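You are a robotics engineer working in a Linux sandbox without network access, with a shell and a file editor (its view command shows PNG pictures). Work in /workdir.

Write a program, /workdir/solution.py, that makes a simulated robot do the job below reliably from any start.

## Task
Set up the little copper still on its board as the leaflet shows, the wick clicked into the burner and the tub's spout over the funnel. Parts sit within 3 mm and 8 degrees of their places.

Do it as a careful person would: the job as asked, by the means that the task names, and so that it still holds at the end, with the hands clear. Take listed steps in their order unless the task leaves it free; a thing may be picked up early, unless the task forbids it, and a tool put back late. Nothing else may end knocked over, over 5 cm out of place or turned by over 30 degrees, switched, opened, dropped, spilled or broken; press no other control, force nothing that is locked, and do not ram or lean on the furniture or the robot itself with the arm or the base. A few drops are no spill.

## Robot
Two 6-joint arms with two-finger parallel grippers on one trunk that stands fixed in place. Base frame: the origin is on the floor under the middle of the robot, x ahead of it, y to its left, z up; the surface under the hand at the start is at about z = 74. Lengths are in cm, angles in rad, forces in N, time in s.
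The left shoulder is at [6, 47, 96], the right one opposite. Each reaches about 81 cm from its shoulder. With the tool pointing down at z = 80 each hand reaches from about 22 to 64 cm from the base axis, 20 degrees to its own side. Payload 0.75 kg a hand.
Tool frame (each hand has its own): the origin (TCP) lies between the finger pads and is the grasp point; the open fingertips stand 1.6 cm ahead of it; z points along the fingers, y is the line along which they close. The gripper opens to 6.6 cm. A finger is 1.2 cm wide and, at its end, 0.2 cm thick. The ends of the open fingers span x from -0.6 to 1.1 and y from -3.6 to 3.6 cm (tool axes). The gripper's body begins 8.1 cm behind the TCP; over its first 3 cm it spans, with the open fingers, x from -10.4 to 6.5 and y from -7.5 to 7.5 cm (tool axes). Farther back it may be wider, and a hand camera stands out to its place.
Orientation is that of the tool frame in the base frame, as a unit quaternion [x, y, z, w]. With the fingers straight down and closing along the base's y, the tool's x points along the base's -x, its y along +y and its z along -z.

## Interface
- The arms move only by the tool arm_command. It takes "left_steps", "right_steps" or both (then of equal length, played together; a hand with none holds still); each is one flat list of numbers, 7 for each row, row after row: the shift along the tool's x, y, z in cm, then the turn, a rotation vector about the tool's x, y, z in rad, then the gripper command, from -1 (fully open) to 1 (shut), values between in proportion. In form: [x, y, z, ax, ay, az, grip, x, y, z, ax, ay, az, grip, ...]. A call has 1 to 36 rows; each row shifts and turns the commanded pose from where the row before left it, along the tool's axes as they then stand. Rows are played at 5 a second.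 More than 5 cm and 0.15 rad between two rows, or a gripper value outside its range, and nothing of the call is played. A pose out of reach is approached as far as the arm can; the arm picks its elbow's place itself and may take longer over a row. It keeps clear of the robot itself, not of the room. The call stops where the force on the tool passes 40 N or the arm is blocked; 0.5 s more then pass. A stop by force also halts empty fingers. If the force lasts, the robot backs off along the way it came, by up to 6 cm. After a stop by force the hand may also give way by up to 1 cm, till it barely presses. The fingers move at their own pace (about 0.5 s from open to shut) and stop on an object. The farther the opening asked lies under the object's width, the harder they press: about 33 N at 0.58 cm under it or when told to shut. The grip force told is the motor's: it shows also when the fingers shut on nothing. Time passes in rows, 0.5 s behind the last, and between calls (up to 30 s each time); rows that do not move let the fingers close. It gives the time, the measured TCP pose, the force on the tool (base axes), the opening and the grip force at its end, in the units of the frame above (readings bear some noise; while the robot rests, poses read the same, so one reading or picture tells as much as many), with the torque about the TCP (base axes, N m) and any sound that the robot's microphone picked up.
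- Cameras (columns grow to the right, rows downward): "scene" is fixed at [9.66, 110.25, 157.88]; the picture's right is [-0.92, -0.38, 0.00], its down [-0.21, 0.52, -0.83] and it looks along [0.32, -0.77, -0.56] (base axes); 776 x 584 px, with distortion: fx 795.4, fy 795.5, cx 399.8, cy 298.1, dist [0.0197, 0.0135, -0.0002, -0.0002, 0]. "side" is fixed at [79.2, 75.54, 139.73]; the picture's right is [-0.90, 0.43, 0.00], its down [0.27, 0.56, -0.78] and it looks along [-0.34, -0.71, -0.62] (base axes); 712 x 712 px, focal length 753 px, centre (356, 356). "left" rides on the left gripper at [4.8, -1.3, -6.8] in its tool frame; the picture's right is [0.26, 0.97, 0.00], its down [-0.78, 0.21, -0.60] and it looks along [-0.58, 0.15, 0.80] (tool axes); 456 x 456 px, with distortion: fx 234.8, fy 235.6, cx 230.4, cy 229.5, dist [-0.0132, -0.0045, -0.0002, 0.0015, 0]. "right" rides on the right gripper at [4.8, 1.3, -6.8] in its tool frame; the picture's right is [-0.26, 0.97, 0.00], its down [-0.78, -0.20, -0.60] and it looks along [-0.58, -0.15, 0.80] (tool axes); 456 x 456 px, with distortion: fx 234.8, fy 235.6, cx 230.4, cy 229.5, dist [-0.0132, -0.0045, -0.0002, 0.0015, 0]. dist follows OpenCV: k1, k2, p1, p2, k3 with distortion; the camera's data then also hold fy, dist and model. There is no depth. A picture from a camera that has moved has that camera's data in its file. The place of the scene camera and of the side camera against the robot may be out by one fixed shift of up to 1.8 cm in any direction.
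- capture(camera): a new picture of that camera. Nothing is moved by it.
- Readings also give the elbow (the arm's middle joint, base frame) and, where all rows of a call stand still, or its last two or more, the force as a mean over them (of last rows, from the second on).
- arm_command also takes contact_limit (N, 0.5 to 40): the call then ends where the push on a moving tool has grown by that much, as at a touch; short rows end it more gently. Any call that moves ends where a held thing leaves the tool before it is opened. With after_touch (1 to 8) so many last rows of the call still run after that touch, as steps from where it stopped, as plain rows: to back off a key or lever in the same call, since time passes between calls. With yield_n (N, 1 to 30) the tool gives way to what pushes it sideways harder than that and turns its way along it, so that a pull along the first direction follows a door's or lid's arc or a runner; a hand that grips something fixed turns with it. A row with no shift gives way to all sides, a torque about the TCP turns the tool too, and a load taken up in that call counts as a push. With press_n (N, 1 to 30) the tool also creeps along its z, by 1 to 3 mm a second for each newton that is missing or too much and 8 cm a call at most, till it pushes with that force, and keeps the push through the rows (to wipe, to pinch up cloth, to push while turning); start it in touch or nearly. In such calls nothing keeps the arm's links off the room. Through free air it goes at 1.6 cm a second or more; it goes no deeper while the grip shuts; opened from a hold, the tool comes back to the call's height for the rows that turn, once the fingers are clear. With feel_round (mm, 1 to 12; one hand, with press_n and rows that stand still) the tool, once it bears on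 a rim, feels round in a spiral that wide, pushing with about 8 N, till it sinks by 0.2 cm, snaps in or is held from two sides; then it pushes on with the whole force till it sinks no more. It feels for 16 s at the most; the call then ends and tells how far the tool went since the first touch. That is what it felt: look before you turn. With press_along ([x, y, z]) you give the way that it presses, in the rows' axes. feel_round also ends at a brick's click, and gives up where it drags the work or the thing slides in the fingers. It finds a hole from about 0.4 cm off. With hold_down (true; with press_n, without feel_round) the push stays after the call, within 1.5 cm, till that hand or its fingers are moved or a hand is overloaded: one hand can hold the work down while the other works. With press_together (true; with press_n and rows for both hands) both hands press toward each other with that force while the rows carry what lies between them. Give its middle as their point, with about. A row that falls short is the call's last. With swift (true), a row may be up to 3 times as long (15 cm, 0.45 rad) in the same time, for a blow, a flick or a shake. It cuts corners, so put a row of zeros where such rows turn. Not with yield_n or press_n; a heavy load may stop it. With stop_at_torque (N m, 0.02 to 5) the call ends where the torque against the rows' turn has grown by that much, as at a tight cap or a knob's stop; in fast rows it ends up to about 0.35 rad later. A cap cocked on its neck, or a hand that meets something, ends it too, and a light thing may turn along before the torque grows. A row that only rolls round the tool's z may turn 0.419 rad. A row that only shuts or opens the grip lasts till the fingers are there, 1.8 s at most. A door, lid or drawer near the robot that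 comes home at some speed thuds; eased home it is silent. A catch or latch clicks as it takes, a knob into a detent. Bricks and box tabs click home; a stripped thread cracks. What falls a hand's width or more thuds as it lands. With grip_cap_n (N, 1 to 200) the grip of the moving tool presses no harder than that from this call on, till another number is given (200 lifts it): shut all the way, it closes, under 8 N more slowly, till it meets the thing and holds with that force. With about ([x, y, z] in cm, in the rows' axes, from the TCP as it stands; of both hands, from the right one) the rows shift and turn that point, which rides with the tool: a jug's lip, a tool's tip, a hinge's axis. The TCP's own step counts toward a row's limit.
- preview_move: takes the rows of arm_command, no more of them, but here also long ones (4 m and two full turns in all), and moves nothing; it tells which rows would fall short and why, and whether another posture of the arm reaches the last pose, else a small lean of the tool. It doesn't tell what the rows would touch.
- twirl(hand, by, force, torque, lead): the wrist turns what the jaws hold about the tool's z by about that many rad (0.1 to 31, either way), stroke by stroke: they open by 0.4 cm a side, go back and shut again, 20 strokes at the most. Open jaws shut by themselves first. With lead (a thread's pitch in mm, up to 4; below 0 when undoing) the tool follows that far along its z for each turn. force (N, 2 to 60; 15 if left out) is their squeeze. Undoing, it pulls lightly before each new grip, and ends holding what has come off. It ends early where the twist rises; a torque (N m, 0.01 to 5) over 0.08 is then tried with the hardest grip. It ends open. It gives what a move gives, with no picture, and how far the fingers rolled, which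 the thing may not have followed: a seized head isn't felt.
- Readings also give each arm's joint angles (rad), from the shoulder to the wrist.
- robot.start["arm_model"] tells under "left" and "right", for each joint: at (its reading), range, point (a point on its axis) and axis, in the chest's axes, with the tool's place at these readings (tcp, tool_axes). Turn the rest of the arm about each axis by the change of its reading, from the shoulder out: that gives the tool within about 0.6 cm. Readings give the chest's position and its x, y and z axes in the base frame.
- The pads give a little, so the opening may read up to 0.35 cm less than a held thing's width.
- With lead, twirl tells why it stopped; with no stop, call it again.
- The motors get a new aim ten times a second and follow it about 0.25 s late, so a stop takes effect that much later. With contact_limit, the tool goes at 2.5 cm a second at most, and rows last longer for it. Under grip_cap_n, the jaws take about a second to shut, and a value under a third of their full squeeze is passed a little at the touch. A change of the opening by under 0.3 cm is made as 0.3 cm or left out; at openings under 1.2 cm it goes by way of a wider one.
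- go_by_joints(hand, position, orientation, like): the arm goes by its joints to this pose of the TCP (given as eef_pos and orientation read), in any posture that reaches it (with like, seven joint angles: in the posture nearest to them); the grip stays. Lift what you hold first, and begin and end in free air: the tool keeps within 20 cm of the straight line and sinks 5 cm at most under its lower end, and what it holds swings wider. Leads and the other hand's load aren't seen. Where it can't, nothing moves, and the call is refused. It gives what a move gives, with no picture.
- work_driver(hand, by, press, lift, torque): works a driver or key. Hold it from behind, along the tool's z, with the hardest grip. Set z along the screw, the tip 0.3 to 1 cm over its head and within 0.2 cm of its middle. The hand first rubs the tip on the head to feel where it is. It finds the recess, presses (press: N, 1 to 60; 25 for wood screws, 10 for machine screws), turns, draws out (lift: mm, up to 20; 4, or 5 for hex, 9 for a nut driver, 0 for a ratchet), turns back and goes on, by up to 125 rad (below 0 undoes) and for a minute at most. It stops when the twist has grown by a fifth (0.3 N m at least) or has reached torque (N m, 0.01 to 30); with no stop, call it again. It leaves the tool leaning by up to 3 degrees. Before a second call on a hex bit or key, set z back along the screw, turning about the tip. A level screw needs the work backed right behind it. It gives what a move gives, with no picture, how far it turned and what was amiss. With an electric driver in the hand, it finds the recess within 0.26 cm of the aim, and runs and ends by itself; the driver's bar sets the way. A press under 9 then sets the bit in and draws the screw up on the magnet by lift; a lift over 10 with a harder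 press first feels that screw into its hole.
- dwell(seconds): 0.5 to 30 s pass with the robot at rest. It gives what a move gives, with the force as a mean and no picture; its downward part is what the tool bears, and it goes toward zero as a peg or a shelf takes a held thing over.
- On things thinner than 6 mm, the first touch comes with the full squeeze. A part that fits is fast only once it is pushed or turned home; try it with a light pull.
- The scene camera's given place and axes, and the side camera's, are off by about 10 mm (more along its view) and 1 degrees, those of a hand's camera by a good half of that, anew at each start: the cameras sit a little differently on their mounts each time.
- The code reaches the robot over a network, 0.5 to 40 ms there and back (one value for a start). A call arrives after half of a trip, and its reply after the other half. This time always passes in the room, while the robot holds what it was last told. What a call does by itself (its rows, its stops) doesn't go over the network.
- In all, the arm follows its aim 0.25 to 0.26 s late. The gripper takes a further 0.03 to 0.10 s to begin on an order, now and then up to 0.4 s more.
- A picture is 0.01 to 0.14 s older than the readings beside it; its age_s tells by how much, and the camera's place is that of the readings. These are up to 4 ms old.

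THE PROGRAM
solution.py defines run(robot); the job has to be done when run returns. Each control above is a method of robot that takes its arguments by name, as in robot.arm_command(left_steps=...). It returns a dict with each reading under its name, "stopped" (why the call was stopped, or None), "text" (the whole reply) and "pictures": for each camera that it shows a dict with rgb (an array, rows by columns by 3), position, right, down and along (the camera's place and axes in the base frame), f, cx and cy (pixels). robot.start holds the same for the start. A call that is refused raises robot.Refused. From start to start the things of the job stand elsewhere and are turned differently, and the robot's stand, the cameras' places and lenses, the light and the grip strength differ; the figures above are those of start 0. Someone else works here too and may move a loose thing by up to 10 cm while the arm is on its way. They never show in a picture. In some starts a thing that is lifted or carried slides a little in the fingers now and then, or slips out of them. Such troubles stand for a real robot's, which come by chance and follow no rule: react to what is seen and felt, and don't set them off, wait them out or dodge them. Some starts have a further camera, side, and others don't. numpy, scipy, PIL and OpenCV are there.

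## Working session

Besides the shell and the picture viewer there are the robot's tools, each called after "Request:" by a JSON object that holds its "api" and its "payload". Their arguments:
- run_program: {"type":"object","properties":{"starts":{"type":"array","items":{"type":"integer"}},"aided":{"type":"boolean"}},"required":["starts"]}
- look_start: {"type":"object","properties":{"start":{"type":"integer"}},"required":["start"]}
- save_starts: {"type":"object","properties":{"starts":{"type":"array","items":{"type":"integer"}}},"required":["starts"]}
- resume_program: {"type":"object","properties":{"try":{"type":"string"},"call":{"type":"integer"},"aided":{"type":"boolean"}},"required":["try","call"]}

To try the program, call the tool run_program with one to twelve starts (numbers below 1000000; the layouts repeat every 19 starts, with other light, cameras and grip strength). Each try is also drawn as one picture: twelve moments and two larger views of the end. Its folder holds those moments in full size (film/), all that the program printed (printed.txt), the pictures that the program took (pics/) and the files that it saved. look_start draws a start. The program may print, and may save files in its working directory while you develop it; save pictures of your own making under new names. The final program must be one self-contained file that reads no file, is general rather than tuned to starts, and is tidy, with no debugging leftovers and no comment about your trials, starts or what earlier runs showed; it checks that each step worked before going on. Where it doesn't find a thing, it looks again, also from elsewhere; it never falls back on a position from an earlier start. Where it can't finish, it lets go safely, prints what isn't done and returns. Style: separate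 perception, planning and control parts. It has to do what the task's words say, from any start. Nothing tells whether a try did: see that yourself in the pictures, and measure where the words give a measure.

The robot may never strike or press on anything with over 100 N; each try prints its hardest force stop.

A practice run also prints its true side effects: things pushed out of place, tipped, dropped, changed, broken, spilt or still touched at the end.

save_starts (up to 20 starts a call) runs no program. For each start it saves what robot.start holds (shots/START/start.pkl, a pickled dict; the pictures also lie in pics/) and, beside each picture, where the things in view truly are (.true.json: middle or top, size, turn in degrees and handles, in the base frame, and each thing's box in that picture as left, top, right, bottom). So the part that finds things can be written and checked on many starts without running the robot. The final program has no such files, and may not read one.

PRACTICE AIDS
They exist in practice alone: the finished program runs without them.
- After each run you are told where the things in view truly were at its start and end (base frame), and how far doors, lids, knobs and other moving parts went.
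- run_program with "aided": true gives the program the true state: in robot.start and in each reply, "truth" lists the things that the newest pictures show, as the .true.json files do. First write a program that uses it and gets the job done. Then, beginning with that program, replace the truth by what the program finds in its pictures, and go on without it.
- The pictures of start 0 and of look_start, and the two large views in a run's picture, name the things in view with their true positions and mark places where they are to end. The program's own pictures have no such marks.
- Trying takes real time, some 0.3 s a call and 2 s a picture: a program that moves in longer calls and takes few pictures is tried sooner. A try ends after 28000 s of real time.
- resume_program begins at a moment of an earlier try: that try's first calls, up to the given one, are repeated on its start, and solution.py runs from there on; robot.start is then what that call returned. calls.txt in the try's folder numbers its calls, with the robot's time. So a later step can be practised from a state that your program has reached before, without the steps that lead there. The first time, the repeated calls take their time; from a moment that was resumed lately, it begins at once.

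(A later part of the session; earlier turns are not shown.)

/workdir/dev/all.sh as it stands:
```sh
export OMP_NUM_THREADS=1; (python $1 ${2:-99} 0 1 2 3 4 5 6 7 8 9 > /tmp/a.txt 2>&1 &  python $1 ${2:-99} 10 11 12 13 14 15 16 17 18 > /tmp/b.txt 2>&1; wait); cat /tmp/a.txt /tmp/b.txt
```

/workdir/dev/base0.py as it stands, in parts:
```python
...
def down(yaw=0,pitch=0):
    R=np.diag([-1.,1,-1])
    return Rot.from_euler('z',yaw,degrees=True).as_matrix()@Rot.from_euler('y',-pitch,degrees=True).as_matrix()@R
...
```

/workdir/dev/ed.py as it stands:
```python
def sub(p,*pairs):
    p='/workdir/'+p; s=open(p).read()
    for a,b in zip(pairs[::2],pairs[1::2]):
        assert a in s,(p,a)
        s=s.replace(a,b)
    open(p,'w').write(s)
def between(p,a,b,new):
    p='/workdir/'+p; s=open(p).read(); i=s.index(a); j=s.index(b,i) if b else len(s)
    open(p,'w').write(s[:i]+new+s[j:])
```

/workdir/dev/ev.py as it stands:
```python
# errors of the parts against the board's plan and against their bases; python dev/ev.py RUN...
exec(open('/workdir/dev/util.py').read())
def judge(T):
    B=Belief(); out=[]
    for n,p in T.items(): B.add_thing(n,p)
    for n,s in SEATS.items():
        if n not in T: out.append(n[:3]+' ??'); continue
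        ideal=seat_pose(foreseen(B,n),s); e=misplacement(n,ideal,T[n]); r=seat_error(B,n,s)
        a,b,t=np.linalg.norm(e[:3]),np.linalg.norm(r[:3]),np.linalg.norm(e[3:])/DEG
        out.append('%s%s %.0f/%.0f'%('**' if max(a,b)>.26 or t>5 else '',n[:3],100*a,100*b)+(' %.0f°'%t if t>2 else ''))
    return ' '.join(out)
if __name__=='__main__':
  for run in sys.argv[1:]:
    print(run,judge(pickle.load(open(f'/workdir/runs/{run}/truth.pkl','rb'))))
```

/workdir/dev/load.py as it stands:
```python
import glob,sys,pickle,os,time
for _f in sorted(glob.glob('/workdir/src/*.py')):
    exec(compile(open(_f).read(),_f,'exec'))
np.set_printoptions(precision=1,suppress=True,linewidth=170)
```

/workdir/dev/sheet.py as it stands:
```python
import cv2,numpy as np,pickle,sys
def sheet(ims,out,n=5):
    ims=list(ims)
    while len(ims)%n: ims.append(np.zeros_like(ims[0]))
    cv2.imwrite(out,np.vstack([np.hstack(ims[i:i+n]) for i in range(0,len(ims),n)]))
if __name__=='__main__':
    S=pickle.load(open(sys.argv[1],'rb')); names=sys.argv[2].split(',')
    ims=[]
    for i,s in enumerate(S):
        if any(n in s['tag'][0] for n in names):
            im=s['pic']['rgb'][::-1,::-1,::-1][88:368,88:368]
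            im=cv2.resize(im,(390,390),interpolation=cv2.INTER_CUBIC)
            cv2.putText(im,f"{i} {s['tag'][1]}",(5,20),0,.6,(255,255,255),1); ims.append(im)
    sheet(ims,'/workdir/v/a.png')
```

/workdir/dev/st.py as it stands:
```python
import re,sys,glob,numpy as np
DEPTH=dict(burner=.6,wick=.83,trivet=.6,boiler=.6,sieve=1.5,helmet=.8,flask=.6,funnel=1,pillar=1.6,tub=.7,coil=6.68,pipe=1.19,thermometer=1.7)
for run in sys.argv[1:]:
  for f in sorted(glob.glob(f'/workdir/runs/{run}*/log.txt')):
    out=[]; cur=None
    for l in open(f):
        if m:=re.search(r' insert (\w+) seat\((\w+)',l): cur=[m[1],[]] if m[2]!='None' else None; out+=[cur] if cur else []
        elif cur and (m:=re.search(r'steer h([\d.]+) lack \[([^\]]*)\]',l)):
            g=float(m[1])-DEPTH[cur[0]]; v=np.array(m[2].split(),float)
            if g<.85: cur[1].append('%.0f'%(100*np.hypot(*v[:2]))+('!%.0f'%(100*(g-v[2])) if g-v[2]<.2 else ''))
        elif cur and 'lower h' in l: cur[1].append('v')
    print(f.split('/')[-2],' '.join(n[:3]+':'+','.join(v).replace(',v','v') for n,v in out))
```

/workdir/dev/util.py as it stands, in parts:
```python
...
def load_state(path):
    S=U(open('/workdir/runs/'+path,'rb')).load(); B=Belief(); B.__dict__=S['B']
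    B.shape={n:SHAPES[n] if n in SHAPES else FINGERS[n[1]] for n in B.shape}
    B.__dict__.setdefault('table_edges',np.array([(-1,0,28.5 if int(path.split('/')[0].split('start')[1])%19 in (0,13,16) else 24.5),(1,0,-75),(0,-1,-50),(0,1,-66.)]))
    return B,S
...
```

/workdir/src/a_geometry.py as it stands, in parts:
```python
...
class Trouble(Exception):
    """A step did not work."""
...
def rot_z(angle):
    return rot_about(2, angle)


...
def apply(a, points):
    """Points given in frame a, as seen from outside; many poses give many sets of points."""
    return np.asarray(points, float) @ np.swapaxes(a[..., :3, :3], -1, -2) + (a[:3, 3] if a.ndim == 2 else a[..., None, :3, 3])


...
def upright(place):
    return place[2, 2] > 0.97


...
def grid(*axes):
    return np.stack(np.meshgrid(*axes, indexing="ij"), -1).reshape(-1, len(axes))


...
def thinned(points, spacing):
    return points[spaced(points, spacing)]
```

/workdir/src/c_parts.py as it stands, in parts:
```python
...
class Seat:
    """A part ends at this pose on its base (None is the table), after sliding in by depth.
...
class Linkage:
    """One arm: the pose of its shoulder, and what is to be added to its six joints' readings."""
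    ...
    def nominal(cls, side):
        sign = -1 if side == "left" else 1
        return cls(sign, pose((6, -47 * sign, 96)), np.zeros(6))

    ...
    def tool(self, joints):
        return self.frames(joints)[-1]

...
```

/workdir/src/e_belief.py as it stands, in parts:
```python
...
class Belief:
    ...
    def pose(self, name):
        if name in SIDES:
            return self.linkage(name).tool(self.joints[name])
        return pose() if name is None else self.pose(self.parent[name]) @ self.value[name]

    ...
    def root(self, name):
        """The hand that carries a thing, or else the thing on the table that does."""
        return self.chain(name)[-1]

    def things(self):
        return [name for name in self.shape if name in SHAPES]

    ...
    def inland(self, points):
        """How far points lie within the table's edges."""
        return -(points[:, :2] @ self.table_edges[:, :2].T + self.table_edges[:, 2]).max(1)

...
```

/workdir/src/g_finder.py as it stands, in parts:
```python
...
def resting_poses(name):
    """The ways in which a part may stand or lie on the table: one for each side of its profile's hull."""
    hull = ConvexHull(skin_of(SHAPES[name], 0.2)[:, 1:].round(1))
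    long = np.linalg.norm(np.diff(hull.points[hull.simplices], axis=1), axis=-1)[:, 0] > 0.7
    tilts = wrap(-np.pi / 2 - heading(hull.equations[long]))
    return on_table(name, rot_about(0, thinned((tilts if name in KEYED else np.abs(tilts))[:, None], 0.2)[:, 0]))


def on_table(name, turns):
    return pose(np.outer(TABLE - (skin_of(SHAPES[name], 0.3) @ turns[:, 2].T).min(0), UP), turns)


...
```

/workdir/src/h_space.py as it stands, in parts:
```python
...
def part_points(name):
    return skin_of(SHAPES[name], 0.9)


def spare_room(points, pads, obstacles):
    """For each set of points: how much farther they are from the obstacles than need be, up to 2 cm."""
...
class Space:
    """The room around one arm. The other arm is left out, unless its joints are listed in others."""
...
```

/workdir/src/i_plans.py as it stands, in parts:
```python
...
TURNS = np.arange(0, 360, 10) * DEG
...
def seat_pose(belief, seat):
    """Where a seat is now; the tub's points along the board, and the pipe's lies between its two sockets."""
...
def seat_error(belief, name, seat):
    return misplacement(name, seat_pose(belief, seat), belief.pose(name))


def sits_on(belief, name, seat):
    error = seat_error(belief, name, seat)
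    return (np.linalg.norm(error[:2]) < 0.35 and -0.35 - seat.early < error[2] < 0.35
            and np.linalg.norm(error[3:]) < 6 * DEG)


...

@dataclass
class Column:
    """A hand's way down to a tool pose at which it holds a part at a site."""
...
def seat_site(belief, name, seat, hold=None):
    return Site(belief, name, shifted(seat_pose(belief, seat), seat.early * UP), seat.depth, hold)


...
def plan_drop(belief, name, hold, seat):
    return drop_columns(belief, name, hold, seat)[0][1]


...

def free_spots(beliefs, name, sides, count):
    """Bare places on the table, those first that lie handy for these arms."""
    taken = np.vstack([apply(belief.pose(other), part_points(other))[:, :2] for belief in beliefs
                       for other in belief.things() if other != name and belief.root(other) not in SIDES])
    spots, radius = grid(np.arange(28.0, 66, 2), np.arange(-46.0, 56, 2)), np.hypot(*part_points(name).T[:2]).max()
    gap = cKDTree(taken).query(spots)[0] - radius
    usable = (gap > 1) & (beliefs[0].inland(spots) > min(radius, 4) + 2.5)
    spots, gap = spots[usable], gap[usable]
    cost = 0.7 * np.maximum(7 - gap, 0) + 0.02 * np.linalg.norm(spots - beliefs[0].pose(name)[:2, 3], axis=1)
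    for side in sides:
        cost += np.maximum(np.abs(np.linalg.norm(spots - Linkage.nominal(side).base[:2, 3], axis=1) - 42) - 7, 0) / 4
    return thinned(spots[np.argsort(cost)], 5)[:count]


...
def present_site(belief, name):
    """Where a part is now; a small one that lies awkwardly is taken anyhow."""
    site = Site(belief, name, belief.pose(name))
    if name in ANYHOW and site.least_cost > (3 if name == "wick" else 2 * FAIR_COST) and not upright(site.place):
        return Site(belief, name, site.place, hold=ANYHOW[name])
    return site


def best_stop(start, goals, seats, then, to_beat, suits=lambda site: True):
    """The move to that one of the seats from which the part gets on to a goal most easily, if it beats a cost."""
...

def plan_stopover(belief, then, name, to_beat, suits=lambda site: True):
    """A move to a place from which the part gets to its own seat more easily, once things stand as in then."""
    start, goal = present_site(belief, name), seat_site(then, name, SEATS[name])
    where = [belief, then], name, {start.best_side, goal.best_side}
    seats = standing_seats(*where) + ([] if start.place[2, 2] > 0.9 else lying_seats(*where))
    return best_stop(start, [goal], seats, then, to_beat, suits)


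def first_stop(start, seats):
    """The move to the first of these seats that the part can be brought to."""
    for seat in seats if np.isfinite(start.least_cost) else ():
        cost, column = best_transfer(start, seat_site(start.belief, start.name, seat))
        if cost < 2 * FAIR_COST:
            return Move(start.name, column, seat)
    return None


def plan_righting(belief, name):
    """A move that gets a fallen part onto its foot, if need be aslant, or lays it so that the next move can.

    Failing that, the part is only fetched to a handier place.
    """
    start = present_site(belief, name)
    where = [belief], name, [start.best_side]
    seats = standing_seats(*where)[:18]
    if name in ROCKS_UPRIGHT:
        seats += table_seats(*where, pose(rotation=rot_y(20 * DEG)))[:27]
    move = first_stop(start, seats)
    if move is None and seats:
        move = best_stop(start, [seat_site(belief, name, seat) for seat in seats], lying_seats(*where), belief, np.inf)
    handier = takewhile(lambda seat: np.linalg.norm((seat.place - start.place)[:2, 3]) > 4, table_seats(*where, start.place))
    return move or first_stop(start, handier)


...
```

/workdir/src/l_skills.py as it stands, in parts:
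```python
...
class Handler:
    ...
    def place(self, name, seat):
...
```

```bash
cd /workdir && python - <<'F'
exec(open('dev/ed.py').read())
between('src/i_plans.py','def free_spots(','@dataclass\nclass Move','''def free_spots(beliefs, name, sides):
    """Bare places on the table, those first that lie handy for these arms."""
    taken = np.vstack([apply(belief.pose(other), part_points(other))[:, :2] for belief in beliefs
                       for other in belief.things() if other != name and belief.root(other) not in SIDES])
    spots = grid(np.arange(28.0, 66, 2), np.arange(-46.0, 56, 2))
    radius = np.percentile(np.linalg.norm(part_points(name)[:, :2], axis=1), 90)
    gap = cKDTree(taken).query(spots)[0] - radius
    cost = 0.7 * np.maximum(7 - gap, 0) + 0.02 * np.linalg.norm(spots - beliefs[0].pose(name)[:2, 3], axis=1)
    for side in sides:
        reach = np.linalg.norm(spots - Linkage.nominal(side).base[:2, 3], axis=1)
        cost += np.maximum(np.abs(reach - 42) - 7, 0) / 4 + np.maximum(reach - 68, 0) / 2
    usable = (gap > 1) & (beliefs[0].inland(spots) > radius + 2.5)
    return thinned(spots[usable][np.argsort(cost[usable])], 5)


def with_room(beliefs, name, seats):
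    """Those of the seats at which a part keeps clear of the other things and of the table's edge."""
    def has_room(belief, seat):
        points = apply(seat_pose(belief, seat), part_points(name))
        obstacles = Space(belief, "left", skip=[name, seat.base]).obstacles
        return belief.inland(points).min() > 1.5 and spare_room(points[None], np.ones(len(points)), obstacles)[0] > 0

    return [seat for seat in seats if all(has_room(belief, seat) for belief in beliefs)]


def table_seats(beliefs, name, spots, attitude):
    """Seats on the table for a part that is tilted like this, turned every way about the upright."""
    turns = TURNS[:1] if upright(attitude) and name not in KEYED else TURNS[::4]
    rest = on_table(name, attitude[None, :3, :3])[0]
    return with_room(beliefs, name, [Seat(None, pose((*spot, 0), rot_z(turn)) @ rest) for spot in spots for turn in turns])


def standing_seats(beliefs, name, spots):
    """Seats on which a part can wait upright."""
    if name == "pipe":
        return with_room(beliefs, name, PIPE_ASKEW)
    post = [THERMOMETER_POST] * (name == "thermometer" and not sits_on(beliefs[0], name, THERMOMETER_POST))
    return [] if name == "wick" else post + table_seats(beliefs, name, spots, pose())


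def lying_seats(beliefs, name, spots):
    """Seats on which a part lies on its side; the top-heavy ones lie aslant, unless they come from upside down."""
    rise = 0.5 if name in ("funnel", "thermometer") and beliefs[0].pose(name)[2, 2] > -0.3 else 0.2
    return table_seats(beliefs, name, spots, min(resting_poses(name), key=lambda rest: abs(rest[2, 2] - rise)))


def plan_refuge(belief, name, hold, blind=False):
    """A free place for a held part: standing, lying, or just as it hangs in the hand, which is all that works blind."""
    where = [belief], name, free_spots([belief], name, [belief.parent[name]])[:8]
    for seat in ([] if blind else standing_seats(*where) + lying_seats(*where)) + table_seats(*where, belief.pose(name)):
        with suppress(Trouble):
            plan_drop(belief, name, hold, seat)
            return seat
    raise Trouble(f"there is no place to set the {name} down")


''')
between('src/i_plans.py','def plan_stopover(','def first_stop(','''def plan_stopover(belief, then, name, to_beat, suits=lambda site: True):
    """A move to a place from which the part gets to its own seat more easily, once things stand as in then.

    The less handy spots are tried only if there is no other way.
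    """
    start, goal = present_site(belief, name), seat_site(then, name, SEATS[name])
    spots, move = free_spots([belief, then], name, {start.best_side, goal.best_side}), None
    for some in (spots[:8], spots[8:18])[:1 + np.isinf(to_beat)]:
        where = [belief, then], name, some
        seats = standing_seats(*where) + ([] if start.place[2, 2] > 0.9 else lying_seats(*where))
        move = move or best_stop(start, [goal], seats, then, to_beat, suits)
    return move


''')
sub('src/i_plans.py','''    where = [belief], name, [start.best_side]
''','''    where = [belief], name, free_spots([belief], name, [start.best_side])[:8]
''')
F
grep -n "has_room\|free_spots\|_seats(" src/*.py dev/*.py | grep -v "^src/i_plans"; time bash dev/all.sh dev/t7.py
```

```text
dev/final_041.py:1647:def free_spots(beliefs, name, sides, count):
dev/final_041.py:1660:def table_seats(beliefs, name, sides, attitude):
dev/final_041.py:1664:    return [Seat(None, pose((*spot, 0), rot_z(turn)) @ rest) for spot in free_spots(beliefs, name, sides, 8) for turn in turns]
dev/final_041.py:1667:def standing_seats(beliefs, name, sides):
dev/final_041.py:1670:        return [seat for seat in PIPE_ASKEW if all(has_room(belief, name, seat) for belief in beliefs)]
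dev/final_041.py:1672:    return [] if name == "wick" else post + table_seats(beliefs, name, sides, pose())
dev/final_041.py:1675:def lying_seats(beliefs, name, sides):
dev/final_041.py:1676:    return table_seats(beliefs, name, sides, min(resting_poses(name), key=lambda rest: abs(rest[2, 2] - 0.2)))
dev/final_041.py:1679:def has_room(belief, name, seat):
dev/final_041.py:1688:    for seat in standing_seats(*where) + lying_seats(*where) + table_seats(*where, belief.pose(name)):
dev/final_041.py:1729:    seats = standing_seats(*where) + ([] if start.place[2, 2] > 0.9 else lying_seats(*where))
dev/final_041.py:1737:    seats = standing_seats(*where)[:18]
dev/final_041.py:1739:        seats += table_seats(*where, pose(rotation=rot_y(20 * DEG)))[:27]
dev/final_041.py:1745:    return best_stop(start, stands, lying_seats(*where), belief, np.inf) if stands else None
dev/t20.py:8:sides={start.best_side,goal.best_side}; print(sides,free_spots([B],n,sides,20).tolist())
dev/t20.py:9:for spot in free_spots([B],n,sides,20):
dev/t21.py:9:        if not has_room(B,n,seat): row.append(-1); continue
0  sie l44->58,54 bur l20(4) wic l0->40,40/s0 wic l60(2) tri l20(7) boi l20(2) sie l20(3) hel l20(2) fla r36(4) fun r20(4) pil r36(3) tub r44(2) coi r44(2) pip l36(1) the l36(2) 23
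1  the r44->38,-10 bur l10(4) wic l12->28,20/s90 wic l60(2) tri l20(6) boi l20(2) sie l20(3) hel l20(2) fla r20(3) fun r10(3) pil r20(3) tub r28(2) coi r28(2) pip l28(1) the l36(2) 32
2  the l44->30,7 bur l20(4) wic l15->30,24/s-25 wic l60(3) tri l20(7) boi l20(2) sie l20(3) hel l20(2) fla r20(4) fun r20(4) pil r28(3) tub r36(2) coi r36(2) pip l28(1) the l28(2) 27
3  bur l36(3) wic l46->36,8/s-25 wic l15->36,14/s0 wic l60(2) tri l28(7) boi l36(2) sie l36(3) hel l36(2) fla r44(4) fun r20->36,8 fun l20(3) pil r52(2) tub r36(3) coi r44(2) pip l15->34,10/135 pip r44(1) the l44(2) 47
4  bur l20(4) wic l0->34,26/s0 wic l60(3) tri l20(4) boi l20(2) sie l28(3) hel l20(2) fla r20(4) fun r36(2) pil r28(3) tub r36(3) coi r44(2) pip l36(1) the l36(4) 18
5  bur l20(3) wic r0->38,-8/s0 wic r60(2) tri l20(6) boi l20(2) sie l20(3) hel l28(2) fla r20(3) fun r20(3) pil r20(3) tub r28(3) coi r36(2) pip l36(1) the l36(2) 30
6  bur l36(3) wic l15->28,20/s0 wic l52(2) tri l36(7) boi l36(2) sie l36(2) hel l44(2) fla r44(3) fun r44(3) pil r36(3) tub r36(2) coi l36(2) pip r36(1) the l44(2) 18
7  bur l20(4) wic l60(2) tri l20(6) boi l20(2) sie l28(3) hel l20(2) fla r10(4) fun r10(4) pil r20(3) tub r28(3) coi r28(3) pip l36(1) the l36(2) 15
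8  bur l20(4) wic l44(3) tri l10(6) boi l20(2) sie l10(3) hel l20(2) fla r20(4) fun r10(3) pil r20(2) tub r36(2) coi r28(3) pip l28(1) the l28(2) 17
9  bur l20(3) wic l60(2) tri l20(6) boi l20(2) sie l20(3) hel l28(2) fla r10(3) fun r10(4) pil r28(2) tub r28(4) coi r20(3) pip l36(1) the l36(2) 16
10  bur l10(5) wic l60(3) tri l20(7) boi l20(2) sie l20(3) hel l20(2) fla r20(4) fun r20(4) pil r36(3) tub r44(2) coi r44(2) pip l28(1) the l28(2) 19
11  hel l28->58,48 bur l10(4) wic l60(2) tri l20(6) boi l20(2) sie l20(3) hel l20(2) fla r28(5) fun r28(3) pil r44(3) tub r20->32,-16 tub r44(1) coi l28(2) pip l20(1) the l20(3) 19
12  bur l36(3) pip l15->33,17/135 wic l0->36,8/s-70 wic l60(2) tri l28(7) boi l36(2) sie l36(3) hel l36(2) fla r20->38,-10 fla l28(3) fun r10->38,-10 fun l28(3) pil r52(3) tub r36->38,-10 tub l36(1) coi l44(2) pip l44(1) the l44(2) 45
13  the l44->58,54 bur l20(4) wic l15->42,50/s0 wic l52(3) tri l20(6) boi l20(2) sie l20(3) hel l28(2) fla r20(4) fun r20(3) pil r28(3) tub r44(2) coi r44(2) pip l28(1) the l28(3) 21
14  bur l10(5) wic l15->36,54/s0 wic l60(2) tri l10(7) boi l20(2) sie l20(3) hel l20(2) fla r28(5) fun r36(3) pil r36(3) tub r44(1) coi r44(2) pip l20(1) the l20(3) 22
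15  bur l10(4) wic l0->42,36/s0 wic l60(3) tri l10(6) boi l20(2) sie l20(3) hel l20(2) fla r28(6) fun l36(2) pil r44(3) tub r20->38,-12 tub l44(2) coi r52(2) pip l20(1) the l20(3) 17
16  bur l44(3) boi l20->54,40 wic l30->46,30/s0 wic l60(2) tri l44(6) boi l44(1) sie l44(3) hel l52(1) fla r10->34,-16 fla l36(3) fun l52(3) pil r20->34,-16 pil l36(2) tub r36->48,-4 tub l36(1) coi r10->34,-16 coi l36(3) pip l15->39,14/150 pip l44(1) the l52(4) 26
17  bur l20(4) wic l0->42,52/s-70 wic l0->36,48/s0 wic l60(3) tri l10(6) boi l20(2) sie l28(3) hel l20(2) fla r20(5) fun r20(4) pil r36(3) tub r44(1) coi r44(2) pip l28(1) the l20(3) 36
18  bur l20(4) wic l0->40,30/s0 wic l60(2) tri l20(7) boi l20(2) sie l10(4) hel l28(2) fla r28(5) fun r28(3) pil r44(2) tub r20->42,-12 tub r44(1) coi r52(2) pip l28(1) the l20(3) 22
real	4m3.637s
user	7m42.987s
sys	0m3.190s
```

Request:
{"api": "run_program", "payload": {"starts": [263,247,259,250], "aided": true}}

```text
start 263: the program ran to its end; ended at 1013 s after 952 calls; force stops 0; side effects: none; picture: runs/045_start263/film.png
truly, at the start (base frame, cm): still board middle [56.6, 9.8, 75.5], turned 116.0 degrees; spirit burner middle [49.4, 48.5, 75.3], turned -119.0 degrees; iron trivet middle [35.4, 35.7, 77.1], turned -172.0 degrees; copper boiler middle [56.8, 35.4, 78.4], turned 86.0 degrees; mash sieve middle [41.2, 54.3, 75.6], turned 139.0 degrees; copper helmet middle [58.6, 55.5, 77.3], turned -107.0 degrees; oak pillar middle [54.5, -35.0, 78.3], turned -109.0 degrees; cooling tub middle [63.8, -17.0, 77.9], turned 111.0 degrees; copper coil middle [43.1, -30.6, 78.2], turned -119.0 degrees; swan neck pipe middle [37.8, 3.4, 79.5], turned -83.0 degrees; dial thermometer middle [38.6, 14.1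, 76.5], turned 94.0 degrees; blue flask middle [45.1, -20.5, 76.8], turned -9.0 degrees; small funnel middle [47.8, -12.6, 75.5], turned 135.0 degrees; wick plug middle [68.3, 31.7, 75.0], turned 155.0 degrees; pipe holder middle [37.4, 6.4, 76.5], turned -83.0 degrees
truly, at the end (base frame, cm): still board middle [56.4, 9.7, 75.5], turned 115.0 degrees; spirit burner middle [59.7, 2.6, 76.7], turned 144.0 degrees; iron trivet middle [59.8, 2.4, 78.5], turned 54.0 degrees; copper boiler middle [59.8, 2.3, 85.4], turned -23.0 degrees; mash sieve middle [59.8, 2.2, 89.9], turned -11.0 degrees; copper helmet middle [59.7, 2.4, 92.3], turned 143.0 degrees; oak pillar middle [54.7, 13.3, 79.6], turned -41.0 degrees; cooling tub middle [53.9, 15.3, 87.1], turned 115.0 degrees; copper coil middle [54.7, 13.4, 88.5], turned -134.0 degrees; swan neck pipe middle [57.2, 7.9, 96.0], turned 114.0 degrees; dial thermometer middle [58.2, 5.7, 100.6], turned 139.0 degrees; blue flask middle [51.6, 20.2, 78.2], turned 0.0 degrees; small funnel middle [51.6, 20.1, 81.4], turned 126.0 degrees; wick plug middle [59.7, 2.6, 78.4], turned 128.0 degrees; pipe holder middle [37.3, 6.6, 76.5], turned -83.0 degrees
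Trying again: the sieve is not where it was believed to be
The still is set up.

start 247: the program ran to its end; ended at 1028 s after 1040 calls; force stops 0; side effects: none; picture: runs/045_start247/film.png
truly, at the start (base frame, cm): still board middle [53.0, 5.0, 75.5], turned -90.0 degrees; spirit burner middle [42.5, 47.9, 75.3], turned 29.0 degrees; iron trivet middle [45.8, 27.8, 77.1], turned -105.0 degrees; copper boiler middle [61.6, 29.0, 78.4], turned -88.0 degrees; mash sieve middle [66.6, 11.0, 75.6], turned -98.0 degrees; copper helmet middle [51.6, 43.9, 77.3], turned -105.0 degrees; oak pillar middle [64.6, -38.1, 78.3], turned 83.0 degrees; cooling tub middle [61.6, -27.6, 77.9], turned -1.0 degrees; copper coil middle [65.1, -7.6, 78.2], turned 12.0 degrees; swan neck pipe middle [35.2, -1.8, 79.5], turned -88.0 degrees; dial thermometer middle [39.6, 15.7, 75.7], turned 118.0 degrees; blue flask middle [62.5, -17.8, 76.8], turned 169.0 degrees; small funnel middle [44.1, -20.7, 75.5], turned 142.0 degrees; wick plug middle [34.2, 31.1, 75.0], turned 54.0 degrees; pipe holder middle [35.1, 1.2, 76.5], turned -88.0 degrees
truly, at the end (base frame, cm): still board middle [53.0, 5.0, 75.5], turned -90.0 degrees; spirit burner middle [52.9, 13.1, 76.7], turned -101.0 degrees; iron trivet middle [53.0, 12.9, 78.5], turned -149.0 degrees; copper boiler middle [53.0, 13.0, 85.4], turned -115.0 degrees; mash sieve middle [52.9, 13.0, 89.9], turned -150.0 degrees; copper helmet middle [53.0, 13.0, 92.3], turned -177.0 degrees; oak pillar middle [53.0, 1.0, 79.6], turned 150.0 degrees; cooling tub middle [52.9, -1.1, 87.1], turned -91.0 degrees; copper coil middle [52.8, 1.0, 88.5], turned 29.0 degrees; swan neck pipe middle [52.8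, 7.1, 96.0], turned -90.0 degrees; dial thermometer middle [52.9, 9.4, 100.6], turned 26.0 degrees; blue flask middle [53.0, -6.5, 78.2], turned -111.0 degrees; small funnel middle [53.0, -6.5, 81.4], turned -148.0 degrees; wick plug middle [52.9, 13.1, 78.4], turned 135.0 degrees
The still is set up.

start 259: the program ran to its end; ended at 989 s after 908 calls; force stops 0; side effects: none; picture: runs/045_start259/film.png
truly, at the start (base frame, cm): still board middle [49.3, 6.5, 75.5], turned 102.0 degrees; spirit burner middle [46.0, 51.5, 75.3], turned -4.0 degrees; iron trivet middle [34.6, 37.8, 77.1], turned 138.0 degrees; copper boiler middle [49.4, 33.4, 78.4], turned -101.0 degrees; mash sieve middle [60.3, 52.7, 75.6], turned 167.0 degrees; copper helmet middle [72.5, 41.8, 77.3], turned 8.0 degrees; oak pillar middle [49.7, -36.4, 78.3], turned 177.0 degrees; cooling tub middle [69.0, -23.0, 77.9], turned 146.0 degrees; copper coil middle [33.4, -17.5, 78.2], turned -20.0 degrees; swan neck pipe middle [29.9, 7.7, 79.5], turned -89.0 degrees; dial thermometer middle [29.7, 19.7, 77.0], turned -89.0 degrees; blue flask middle [47.7, -19.0, 76.8], turned 119.0 degrees; small funnel middle [38.7, -28.2, 75.5], turned -173.0 degrees; wick plug middle [26.3, 1.2, 75.0], turned -61.0 degrees; pipe holder middle [29.9, 10.7, 76.5], turned -89.0 degrees; leaflet middle [70.5, 10.2, 87.3], turned -91.0 degrees
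truly, at the end (base frame, cm): still board middle [49.2, 6.5, 75.5], turned 102.0 degrees; spirit burner middle [50.9, -1.4, 76.7], turned -139.0 degrees; iron trivet middle [51.0, -1.4, 78.5], turned 23.0 degrees; copper boiler middle [51.0, -1.4, 85.4], turned 160.0 degrees; mash sieve middle [51.0, -1.4, 89.9], turned 68.0 degrees; copper helmet middle [50.9, -1.4, 92.3], turned -24.0 degrees; oak pillar middle [48.4, 10.4, 79.6], turned -65.0 degrees; cooling tub middle [47.9, 12.5, 87.1], turned 103.0 degrees; copper coil middle [48.5, 10.4, 88.5], turned -35.0 degrees; swan neck pipe middle [49.8, 4.6, 96.0], turned 102.0 degrees; dial thermometer middle [50.3, 2.2, 100.6], turned -15.0 degrees; blue flask middle [46.8, 17.7, 78.2], turned 108.0 degrees; small funnel middle [46.9, 17.7, 81.4], turned -30.0 degrees; wick plug middle [50.9, -1.4, 78.4], turned -114.0 degrees; pipe holder middle [29.6, 10.8, 76.5], turned -89.0 degrees
The still is set up.

start 250: the program ran to its end; ended at 981 s after 925 calls; force stops 0; side effects: none; picture: runs/045_start250/film.png
truly, at the start (base frame, cm): still board middle [46.2, 2.2, 75.5], turned 87.0 degrees; spirit burner middle [34.5, 42.6, 75.3], turned 109.0 degrees; iron trivet middle [37.0, 28.2, 77.1], turned 94.0 degrees; copper boiler middle [55.7, 28.3, 78.4], turned 155.0 degrees; mash sieve middle [38.9, 51.4, 75.6], turned -25.0 degrees; copper helmet middle [58.9, 45.3, 77.3], turned 161.0 degrees; oak pillar middle [49.4, -27.7, 78.3], turned -178.0 degrees; cooling tub middle [35.9, -45.5, 77.9], turned 120.0 degrees; copper coil middle [64.8, -25.3, 78.2], turned 86.0 degrees; swan neck pipe middle [30.7, 0.0, 79.5], turned -87.0 degrees; dial thermometer middle [62.8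, 13.2, 75.7], turned -31.0 degrees; blue flask middle [40.5, -20.2, 76.8], turned 79.0 degrees; small funnel middle [49.4, -18.6, 75.5], turned -101.0 degrees; wick plug middle [62.8, 4.2, 75.0], turned 1.0 degrees; pipe holder middle [30.5, 3.0, 76.5], turned -87.0 degrees
truly, at the end (base frame, cm): still board middle [46.2, 2.2, 75.5], turned 87.0 degrees; spirit burner middle [45.7, -5.9, 76.7], turned -158.0 degrees; iron trivet middle [45.8, -5.8, 78.5], turned 146.0 degrees; copper boiler middle [45.8, -5.8, 85.4], turned 88.0 degrees; mash sieve middle [45.7, -6.0, 89.9], turned 175.0 degrees; copper helmet middle [45.8, -5.8, 92.3], turned 70.0 degrees; oak pillar middle [46.5, 6.2, 79.6], turned -119.0 degrees; cooling tub middle [46.5, 8.4, 87.1], turned 87.0 degrees; copper coil middle [46.3, 6.2, 88.5], turned 152.0 degrees; swan neck pipe middle [46.0, 0.2, 96.0], turned 88.0 degrees; dial thermometer middle [46.0, -2.1, 100.6], turned -32.0 degrees; blue flask middle [46.8, 13.6, 78.2], turned -161.0 degrees; small funnel middle [46.7, 13.6, 81.4], turned -159.0 degrees; wick plug middle [45.7, -5.9, 78.4], turned 143.0 degrees
Not sure: the helmet does not seem to be in its place any more
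The still is set up.
```

```bash
cd /workdir; python dev/ev.py 045_start{263,247,259,250}; python dev/st.py 045; tail -22 runs/045_start250/log.txt | cut -c1-200; grep -B8 -A12 "TROUBLE" runs/045_start263/log.txt | cut -c1-180 | head -50
```

```text
045_start263 bur 17/17 wic 18/7 tri 5/5 boi 15/10 sie 25/10 hel 9/14 fla 10/10 fun 12/14 pil 3/3 tub 11/13 coi 8/9 pip 5/1 the 6/2
045_start247 bur 14/14 wic 16/7 tri 10/10 boi 0/10 sie 10/10 hel 0/0 fla 0/0 fun 10/10 pil 0/0 tub 6/6 coi 20/14 pip 22/14 the 10/14
045_start259 bur 8/8 wic 11/7 tri 16/16 boi 16/0 sie 16/0 hel 8/10 fla 5/5 fun 14/14 pil 3/3 tub 4/6 coi 13/14 pip 19/14 the 19/5
045_start250 bur 14/14 wic 15/7 tri 2/2 boi 2/0 sie 23/22 hel 2/0 fla 8/8 fun 17/14 pil 9/9 tub 11/15 coi 11/14 pip 10/5 the 10/13
045_start247 bur:17,40,21,23,8v wic:13,12,6vv tri:1v boi:8,22,50,13,1v sie:4vv hel:7,7,2vvv fla:3v fun:10,41!19,13,34,27!9vvvv pil:44!3,32,25!9,16!17,24vvv tub:8,9,1vv coi:31!3,12,23!14,23,14!-7vvv coi:19,10,20,3vvvvv pip:3vv the:12,5vv
045_start250 bur:3v wic:6,8,2vv tri:22,7,4v boi:4v sie:4vv hel:9,24!19,9,13!9,6vvv fla:3v fun:1vv pil:4vv tub:11,5v coi:21,4vvvvv pip:3vv pip:16,4vv the:3vv
045_start259 bur:6,7,22,3vv wic:5vv tri:3v boi:8,7,10,9,3v sie:2vv hel:3vv fla:4v fun:7,3vv pil:3vv tub:7,7,4v coi:16,3vvvvv pip:7,6,3vv pip:4vvv the:2vv
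045_start263 bur:5v wic:2vv tri:8,5v boi:3v sie:1vv hel:5vv fla:1v fun:4vv pil:5vv tub:4v coi:10,4vvvvv pip:6,4vv pip:6,6,5vv the:9,4vv
 959.1 c908    lower h1.20 lack [ 0.05 -0.    0.12] tilt [ 0.5 -0.8  0. ] doubt 0.04 true [-0.04 -0.05  0.1 ] F [ 6. -6.  4.]
 960.9 c911    L286 rl thermometer=97 inhand [-0.    0.    0.01] | pip95 boa96 tub95 pil92 coi83 hel95 boi83 hol96 w3.65
 960.9 c911    lower h-0.15 lack [ 0.03  0.01 -0.33] tilt [ 0.5 -0.6  0. ] doubt 0.04 true [-0.04 -0.05 -0.35] F [ 4. -3.  4.]
 960.9 c911   release thermometer seat(pipe ) ['right', 'left'] <<run_path>.Site object at 0x7ff24cd99fd0>
 962.3 c912    opening 5.00 -> 4.95
 962.3 c914    L287 rl thermometer=96 moved [-0.    0.01 -0.21] | hol95 pip96 boa97 tub94 pil92 coi82 hel93 boi86 w4.95
 964.9 c917    L288 rl thermometer=97 moved [ 0.01  0.01 -0.01] | hol96 pip95 boa96 tub93 pil91 coi88 hel96 w4.95
 966.3 c918    settle thermometer [-0.02 -0.05  0.04  0.36 -0.1   0.  ]
 966.3 c918  STATE 918 ['thermometer']
 966.3 c918  settle thermometer [-0.02 -0.05 -0.    0.   -0.    0.  ]
 966.3 c918  inspect
 966.3 c918   park left
 969.8 c919   take_view right [46.47 -1.89 98.97] ['thermometer']
 971.4 c921   L289 r boiler=91 moved [-0. -0. -0.] | pip92 tub92 tri74 coi84 hel91 the92 w6.60
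 971.4 c921   park right
 974.5 c922   take_view left [47.26 13.83 79.94] ['funnel']
 977.7 c924   L290 l boiler=75 moved [ 0.01 -0.    0.  ] | hol96 pip93 boa96 tub95 tri84 pil93 coi85 hel94 fla94 the94 fun97 spo92 w6.55
 977.7 c924  park left
 981.4 c925  park right
 981.4 c925  park left
 981.4 c925  park right
 981.4 c925  END real 1444 cpu 221
 361.9 c298    settle boiler [0.04 0.18 0.   0.18 0.08 0.  ]
 361.9 c298  STATE 298 ['boiler']
 361.9 c298  settle boiler [ 0.04  0.18  0.    0.   -0.    0.  ]
 361.9 c298  STATE 298 ['sieve']
 361.9 c298  pick sieve col(left [41.22 54.4  77.54] lean43 b114 rise10.5)
 368.9 c300   L92 l sieve=95 moved [-0.   -0.01  0.  ] |  w3.48
 370.2 c302   L93 l sieve=96 moved [-0.   -0.01  0.  ] |  w3.48
 371.3 c304   L94 l sieve=21 moved [0. 0. 0.] |  w3.48
 371.3 c304   TROUBLE in pick the sieve is not where it was believed to be
 371.3 c304  STATE 304 ['sieve']
 372.9 c305  find_again sieve
 372.9 c305   park right
 377.7 c306   take_view left [40.96 54.94 74.01] ['sieve']
 379.6 c308   park right
 379.6 c308   take_view left [40.96 54.94 74.01] ['sieve']
 383.3 c310   found ['sieve'] 2 {'sieve': (1.06, [46.9, 59.3, 74.0], 0, 171)} 4.3s
 383.3 c310  pick sieve col(left [47.15 58.75 77.53] lean43 b111 rise10.5)
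 390.3 c312   L95 l sieve=96 moved [ 0.03 -0.03 -0.  ] |  w3.48
 391.6 c314   L96 l sieve=97 moved [-0.03 -0.    0.  ] |  w3.48
 392.7 c316   L97 l sieve=97 moved [-0.04  0.05  0.  ] |  w3.48
 393.7 c318   L98 l sieve=97 moved [-0.03  0.02  0.  ] |  w3.48
```

```bash
cd /workdir && grep -n "helmet" runs/045_start250/log.txt | head -3; awk '/insert helmet/,/STATE.*flask/' runs/045_start250/log.txt | cut -c1-175; python - <<'F'
exec(open('/workdir/dev/util.py').read())
import glob
for f in sorted(glob.glob('/workdir/runs/045_start250/state_*.pkl'),key=lambda f:int(f.split('_')[-1][:-4]))[-16::2]:
    B,S=load_state(f.split('runs/')[1]); print(f.split('/')[-1],S['job']['todo'][:1],[seat_error(B,n,SEATS[n])*[1,1,1,57,57,57] for n in ('helmet',)],B.parent['helmet'])
F
```

```text
12:  33.0 c24  found ['helmet'] 10 {'helmet': (1.11, [59.5, 45.8, 74.0], 0, 57)} 2.0s
259: 456.0 c383  STATE 383 ['helmet']
260: 456.0 c383  pick helmet col(left [59.08 45.43 81.14] lean36 b37 rise10.5)
 478.9 c406   insert helmet seat(boiler ) ['right', 'left'] [-0.    0.04  0.  ]
 480.7 c409    L123 rl helmet=90 inhand [-0.    0.01  0.  ] | boa95 boi93 tri69 sie93 hol97 pip89 tub94 spo78 pil94 fla96 fun96 w1.80
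 480.7 c409    steer h3.30 lack [ 0.06 -0.16  0.48] tilt [-0.9 -0.1 -0. ] doubt 0.02 true [-0.   -0.06  0.5 ] F [ 14. -16.   2.]
 482.0 c412    L124 rl helmet=89 inhand [ 0.   -0.   -0.01] | boa95 boi93 tri67 sie89 hol97 pip82 tub96 pil95 fla94 fun97 w1.80
 482.0 c412    steer h2.10 lack [ 0.14 -0.46  0.8 ] tilt [-0.7 -0.5 -0. ] doubt 0.03 true [ 0.1  -0.36  0.9 ] F [ 10. -11.   2.]
 484.4 c416    L125 rl helmet=90 inhand [ 0.01  0.   -0.  ] | boa95 boi95 tri65 hol96 pip82 tub97 spo86 pil95 fla96 fun100 w1.80
 484.4 c416    steer h1.30 lack [ 0.09 -0.   -0.03] tilt [0. 0. 0.] doubt 0.02 true [ 0.1   0.04 -0.  ] F [ 5. -5.  2.]
 485.7 c419    L126 rl helmet=89 inhand [ 0.   -0.01  0.  ] | boa94 boi93 tri68 hol96 pip84 tub96 pil94 fla96 fun98 w1.80
 485.7 c419    steer h1.33 lack [ 0.04 -0.24  0.34] tilt [-0.3 -0.2 -0. ] doubt 0.02 true [-0.   -0.16  0.33] F [ 10. -11.   2.]
 492.5 c427    L127 rl helmet=89 inhand [ 0.01 -0.    0.  ] | boa94 boi93 tri66 sie91 hol97 pip84 tub97 pil95 fla96 fun99 w1.80
 492.5 c427    steer h1.60 lack [-0.08  0.04 -0.  ] tilt [0.3 0.2 0. ] doubt 0.02 true [-0.1   0.04  0.1 ] F [ 9. -8.  4.]
 494.9 c431    L128 rl helmet=92 inhand [ 0.    0.   -0.01] | boa95 boi95 tri58 hol96 pip84 tub96 spo86 pil94 fla94 fun98 w1.80
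 494.9 c431    steer h1.60 lack [ 0.09 -0.09  0.71] tilt [ 0.2 -0.1  0. ] doubt 0.02 true [ 0.1  -0.06  0.7 ] F [ 11. -14.   1.]
 498.4 c436    L129 rl helmet=89 inhand [-0.  0.  0.] | boa95 boi95 tri63 sie88 hol96 pip83 tub95 spo76 pil93 fla96 fun95 w1.80
 498.4 c436    steer h1.60 lack [-0.04  0.04 -0.12] tilt [0.5 0.1 0. ] doubt 0.02 true [-0.    0.04  0.  ] F [ 8. -8.  2.]
 500.3 c439    L130 rl helmet=92 inhand [-0.05  0.03  0.04] | boa95 boi94 tri68 hol97 pip85 tub95 pil94 fla92 fun100 w1.80
 500.3 c439    lower h0.30 lack [-0.03  0.07 -0.15] tilt [0.9 0.7 0. ] doubt 0.03 true [-0.    0.04 -0.1 ] F [ 6. -8.  2.]
 501.7 c442    L131 rl helmet=96 inhand [-0.01  0.01  0.01] | boa95 boi94 tri65 hol97 pip89 tub93 pil93 fla89 fun99 w1.80
 501.7 c442    lower h-0.15 lack [-0.09  0.15 -0.45] tilt [ 1.   1.2 -0. ] doubt 0.03 true [ 0.1   0.14 -0.35] F [ 5. -7.  3.]
 503.0 c445    L132 rl helmet=92 inhand [ 0.1   0.01 -0.07] | boa94 boi95 tri67 hol97 pip85 tub95 spo79 pil93 fla94 fun95 w1.80
 503.0 c445    lower h-0.15 lack [-0.02  0.1  -0.18] tilt [0.6 0.7 0. ] doubt 0.03 true [ 0.1   0.14 -0.15] F [ 10. -13.   8.]
 503.0 c445   release helmet seat(boiler ) ['right', 'left'] <<run_path>.Site object at 0x7ff24cd9ab10>
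 504.4 c446    opening 3.08 -> 3.10
 504.4 c448    L133 rl helmet=91 moved [-0.    0.06  0.02] | hol96 pip85 tub95 spo81 pil92 fla92 fun98 boa95 boi93 tri64 w3.10
 507.4 c451    L134 rl helmet=90 moved [-0.   -0.01 -0.03] | hol96 pip83 tub97 spo94 pil93 coi94 fla97 fun101 boa95 boi92 tri62 w3.10
 508.4 c452    settle helmet [-0.    0.02 -0.02  0.22  0.08  0.  ]
 508.4 c452  STATE 452 ['helmet']
 508.4 c452  settle helmet [-0.    0.02  0.    0.   -0.    0.  ]
 508.4 c452  STATE 452 ['flask']
state_201.pkl ['wick'] [array([ -3.33, -17.29,   7.99,  -0.01,   0.04,  -0.  ])] None
state_286.pkl ['boiler'] [array([ -3.3 , -17.26,   8.  ,  -0.07,   0.11,   0.  ])] None
state_383.pkl ['helmet'] [array([-13.2 , -51.35,  14.98,  -0.09,  -0.21,   0.  ])] None
state_491.pkl ['flask'] [array([-0.  ,  0.02,  0.  ,  0.  ,  0.  ,  0.  ])] boiler
state_564.pkl ['funnel'] [array([ 0.05,  0.04,  0.01,  0.13, -0.03,  0.  ])] boiler
state_660.pkl ['tub'] [array([ 0.07,  0.03,  0.02, -0.01, -0.21, -0.  ])] boiler
state_769.pkl ['pipe'] [array([ 0.06,  0.08, -0.01, -0.4 , -0.27, -0.  ])] boiler
state_867.pkl ['thermometer'] [array([ 0.05, -0.01, -0.  , -0.3 , -0.15, -0.  ])] boiler
```

```bash
cd /workdir && awk '/insert pillar/,/release pillar/' runs/045_start247/log.txt | grep -v " L[0-9]" | cut -c1-175; awk '/insert coil/,/release coil/' runs/045_start247/log.txt | grep -v " L[0-9]" | cut -c1-175; ls dev; cat dev/t12.py 2>/dev/null | head -40
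```

```text
 650.8 c633   insert pillar seat(board ) ['left', 'right'] [ 0.   -0.03  0.  ]
 653.4 c636    steer h4.10 lack [ 0.18  0.34 -0.01] tilt [ 0.7 -0.1  0. ] doubt 0.02 true [0.2  0.37 0.1 ] F [3. 3. 3.]
 657.5 c641    steer h2.90 lack [0.28 0.06 0.64] tilt [ 1.1 -0.4  0. ] doubt 0.02 true [ 0.3  -0.03  0.7 ] F [6. 6. 2.]
 660.3 c645    steer h2.26 lack [0.01 0.44 0.63] tilt [ 1.7 -0.5  0. ] doubt 0.02 true [0.   0.37 0.76] F [11.  8.  6.]
 661.8 c648    steer h2.40 lack [-0.16  0.28  0.37] tilt [ 1.9 -0.4  0. ] doubt 0.02 true [-0.2   0.07  0.6 ] F [2. 3. 2.]
 664.9 c652    steer h2.40 lack [0.18 0.18 0.71] tilt [ 2.5 -0.3  0. ] doubt 0.02 true [ 0.2  -0.03  1.  ] F [6. 5. 2.]
 668.8 c657    steer h2.40 lack [0.1  0.13 0.63] tilt [ 2.3 -0.1  0. ] doubt 0.02 true [ 0.1  -0.03  0.8 ] F [6. 5. 1.]
 670.5 c660    steer h2.40 lack [0.08 0.23 0.44] tilt [ 2.5 -0.2  0. ] doubt 0.02 true [0.1  0.07 0.6 ] F [4. 4. 2.]
 672.1 c663    lower h1.10 lack [0.06 0.07 0.19] tilt [1.4 0.3 0. ] doubt 0.02 true [ 0.1  -0.03  0.3 ] F [-11. -12.   0.]
 674.1 c666    lower h-0.15 lack [-0.08 -0.07 -0.73] tilt [1.9 0.2 0. ] doubt 0.02 true [-0.1  -0.23 -0.65] F [3. 2. 4.]
 675.8 c669    lower h-0.15 lack [ 0.02 -0.01 -0.22] tilt [1.9 0.2 0. ] doubt 0.02 true [ 0.1  -0.13 -0.15] F [ 1. -1.  3.]
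 675.8 c669   release pillar seat(board ) ['left', 'right'] <<run_path>.Site object at 0x7f95d5cf1760>
 803.3 c799   insert coil seat(tub ) ['left', 'right'] [ 0.02 -0.08  0.  ]
 805.1 c802    steer h9.18 lack [0.24 0.02 0.39] tilt [ 0.3 -0.5  0. ] doubt 0.02 true [ 0.15 -0.18  0.6 ] F [16. 16.  1.]
 811.1 c809    steer h7.98 lack [0.01 0.09 0.7 ] tilt [0.3 0.1 0. ] doubt 0.02 true [ 0.05 -0.08  0.9 ] F [7. 8. 2.]
 817.1 c816    steer h7.28 lack [-0.14  0.28  0.57] tilt [0.6 0.3 0. ] doubt 0.03 true [-0.05  0.12  0.8 ] F [9. 8. 3.]
 824.2 c824    steer h7.48 lack [-0.05  0.11  0.6 ] tilt [0.8 0.6 0. ] doubt 0.02 true [ 0.05 -0.08  0.8 ] F [10.  9.  2.]
 826.6 c828    steer h7.48 lack [0.03 0.23 0.66] tilt [1.1 0.6 0. ] doubt 0.02 true [0.15 0.02 0.9 ] F [13. 13.  1.]
 833.7 c836    steer h7.48 lack [-0.18  0.15  0.21] tilt [0.9 1.1 0. ] doubt 0.02 true [-0.05  0.02  0.4 ] F [10.  9.  2.]
 836.2 c840    steer h7.27 lack [0.1  0.1  0.66] tilt [1.3 1.  0. ] doubt 0.02 true [ 0.15 -0.08  0.89] F [12. 11.  1.]
 837.6 c843    lower h6.18 lack [ 0.13  0.07 -0.39] tilt [1.3 0.8 0. ] doubt 0.02 true [ 0.15 -0.08 -0.3 ] F [-0. -2. -3.]
 839.0 c846    lower h6.18 lack [ 0.1   0.05 -0.43] tilt [1.5 0.8 0. ] doubt 0.02 true [ 0.15 -0.08 -0.3 ] F [-7. -7. -5.]
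 840.2 c849    lower h6.18 lack [-0.11 -0.13 -1.01] tilt [ 0.6  1.7 -0. ] doubt 0.03 true [-0.05 -0.28 -0.9 ] F [-10. -11.  -4.]
 840.2 c849   insert coil seat(tub ) ['left', 'right'] [ 0.   -0.03  0.  ]
 841.8 c852    steer h9.18 lack [ 0.   -0.12 -0.44] tilt [-0.3  0.1 -0. ] doubt 0.03 true [-0.06 -0.23 -0.4 ] F [-12. -10.  -7.]
 847.9 c859    steer h7.98 lack [0.13 0.03 0.58] tilt [-0.4  0.2 -0. ] doubt 0.02 true [ 0.24 -0.13  0.8 ] F [10. 10.  2.]
 855.2 c867    steer h7.40 lack [-0.12  0.15  0.3 ] tilt [-0.5  0.7 -0. ] doubt 0.02 true [-0.06  0.07  0.42] F [10.  9.  1.]
 857.6 c871    steer h7.48 lack [ 0.09 -0.04  0.47] tilt [-0.4  0.8 -0. ] doubt 0.02 true [ 0.14 -0.13  0.6 ] F [11. 11.  1.]
 860.2 c875    steer h7.48 lack [0.19 0.07 0.59] tilt [ 0.   0.4 -0. ] doubt 0.02 true [ 0.24 -0.03  0.7 ] F [12. 11.  1.]
 866.1 c882    steer h7.48 lack [0.02 0.02 0.18] tilt [-0.3  0.9 -0. ] doubt 0.02 true [ 0.04 -0.13  0.3 ] F [9. 8. 2.]
 867.9 c885    lower h6.18 lack [ 0.04 -0.06 -0.12] tilt [-0.4  1.  -0. ] doubt 0.03 true [ 0.14 -0.13  0.  ] F [7. 7. 1.]
 869.9 c888    lower h4.68 lack [-0.06 -0.15 -0.69] tilt [-0.9  1.8 -0. ] doubt 0.03 true [ 0.04 -0.13 -0.6 ] F [5. 4. 2.]
 872.4 c891    lower h3.18 lack [ 0.06  0.   -0.35] tilt [-0.6  1.6  0. ] doubt 0.04 true [ 0.24 -0.03 -0.3 ] F [5. 5. 2.]
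 874.7 c894    lower h1.68 lack [ 0.03 -0.06 -0.28] tilt [-0.8  1.6  0. ] doubt 0.05 true [ 0.14 -0.03 -0.2 ] F [2. 2. 3.]
 877.3 c897    lower h-0.15 lack [ 0.06  0.02 -0.2 ] tilt [-0.6  1.7  0. ] doubt 0.06 true [ 0.24 -0.03 -0.13] F [2. 2. 4.]
 877.3 c897   release coil seat(tub ) ['left', 'right'] <<run_path>.Site object at 0x7f95d5bbe4e0>
__pycache__
all.sh
ba1.pkl
ba1.py
ba2.pkl
ba2.py
ba3.pkl
ba3.py
base0.py
both.sh
build.sh
cal1.py
cal2.py
cal3.py
col.pkl
dr.py
ed.py
ev.py
final_041.py
fing.pkl
fing1.py
fing2.pkl
fing2.py
fitspout.py
handbox.txt
handview.py
harness.py
hist.py
ident.py
k1.py
kin.py
lab.pkl
layouts.pkl
lg.sh
lg2.sh
lib.py
load.py
models0.py
montage.py
noise.py
partlib.py
parts.txt
parts_fit.txt
plot.py
s1.py
see.py
sheet.py
show2.py
st.py
st2.py
t1.py
t10.py
t11.py
t12.py
t13.py
t14.py
t15.py
t16.py
t17.py
t18.py
t19.py
t2.py
t20.py
t21.py
t3.py
t4.py
t5.py
t6.py
t7.py
t8.py
t9.py
tr1.py
tr2.py
tr3.py
util.py
w1.py
w2.py
w3.py
wt.py
exec(open('/workdir/dev/util.py').read())
run='042_start222'; B,S=load_state(run+'/state_72.pkl') if 0 else load_state(run+'/state_90.pkl'); ims=[]
for tag in ('057_left','060_left'):
    p=load_pic(run,tag,B,S,6.6,Linkage.nominal('right').solve(pose((30,-40,103),tool_axes(0,.1)))); b=B.branch(); b.recall(p); jolt(b,'thermometer',.3)
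    f=Fit(b,p,['thermometer']); f.commit(); print(f.scores)
    c=p.project(b.pose(('left','camera')),apply(b.pose('thermometer'),(0,0,1.7)))
    ims.append(overlay(b,p,['thermometer'],centre=c,half=50,zoom=6,gain=1.2,r=20))
sheet(ims,'/workdir/v/a.png',2)
```

```bash
cd /workdir && cat > dev/t22.py <<'F'
# joint lags over a stretch of calls: python dev/t22.py RUN from to
exec(open('/workdir/dev/util.py').read())
run=sys.argv[1]; S=pickle.load(open(f'/workdir/runs/{run}/sends.pkl','rb'))
C=[l.split() for l in open(f'/workdir/runs/{run}/calls.txt')]
calls=[c for c in C if any('arm_command' in w for w in c)]
np.set_printoptions(precision=1,suppress=True,linewidth=220,formatter=dict(float=lambda v:'%6.1f'%v))
a,b=int(sys.argv[2]),int(sys.argv[3]); last={}
print(len(S),len(calls),C[5])
for i,(side,aim,q,F,T) in enumerate(S):
    L=Linkage.nominal(side)
    if side in last and a<=i<=b: print(i,side[0],'daim',1e3*(aim-last[side][0]),'dq',1e3*(q-last[side][1]),'lag',1e3*(q-aim),'dp',10*(L.tool(q)-L.tool(last[side][1]))[:3,3])
    last[side]=aim,q
F
python dev/t22.py 045_start247 0 0; sed -n 630,640p runs/045_start247/calls.txt; head -670 runs/045_start247/calls.txt | grep -c arm_command
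```

```text
572 572 ['6', '9.5', 's', 'arm_command']
630 650.9 s capture
631 650.9 s capture
632 651.5 s capture
633 651.6 s capture
634 653.4 s arm_command
635 653.5 s capture
636 653.5 s capture
637 655.2 s arm_command
638 656.3 s arm_command
639 657.5 s arm_command
640 657.5 s capture
364
```

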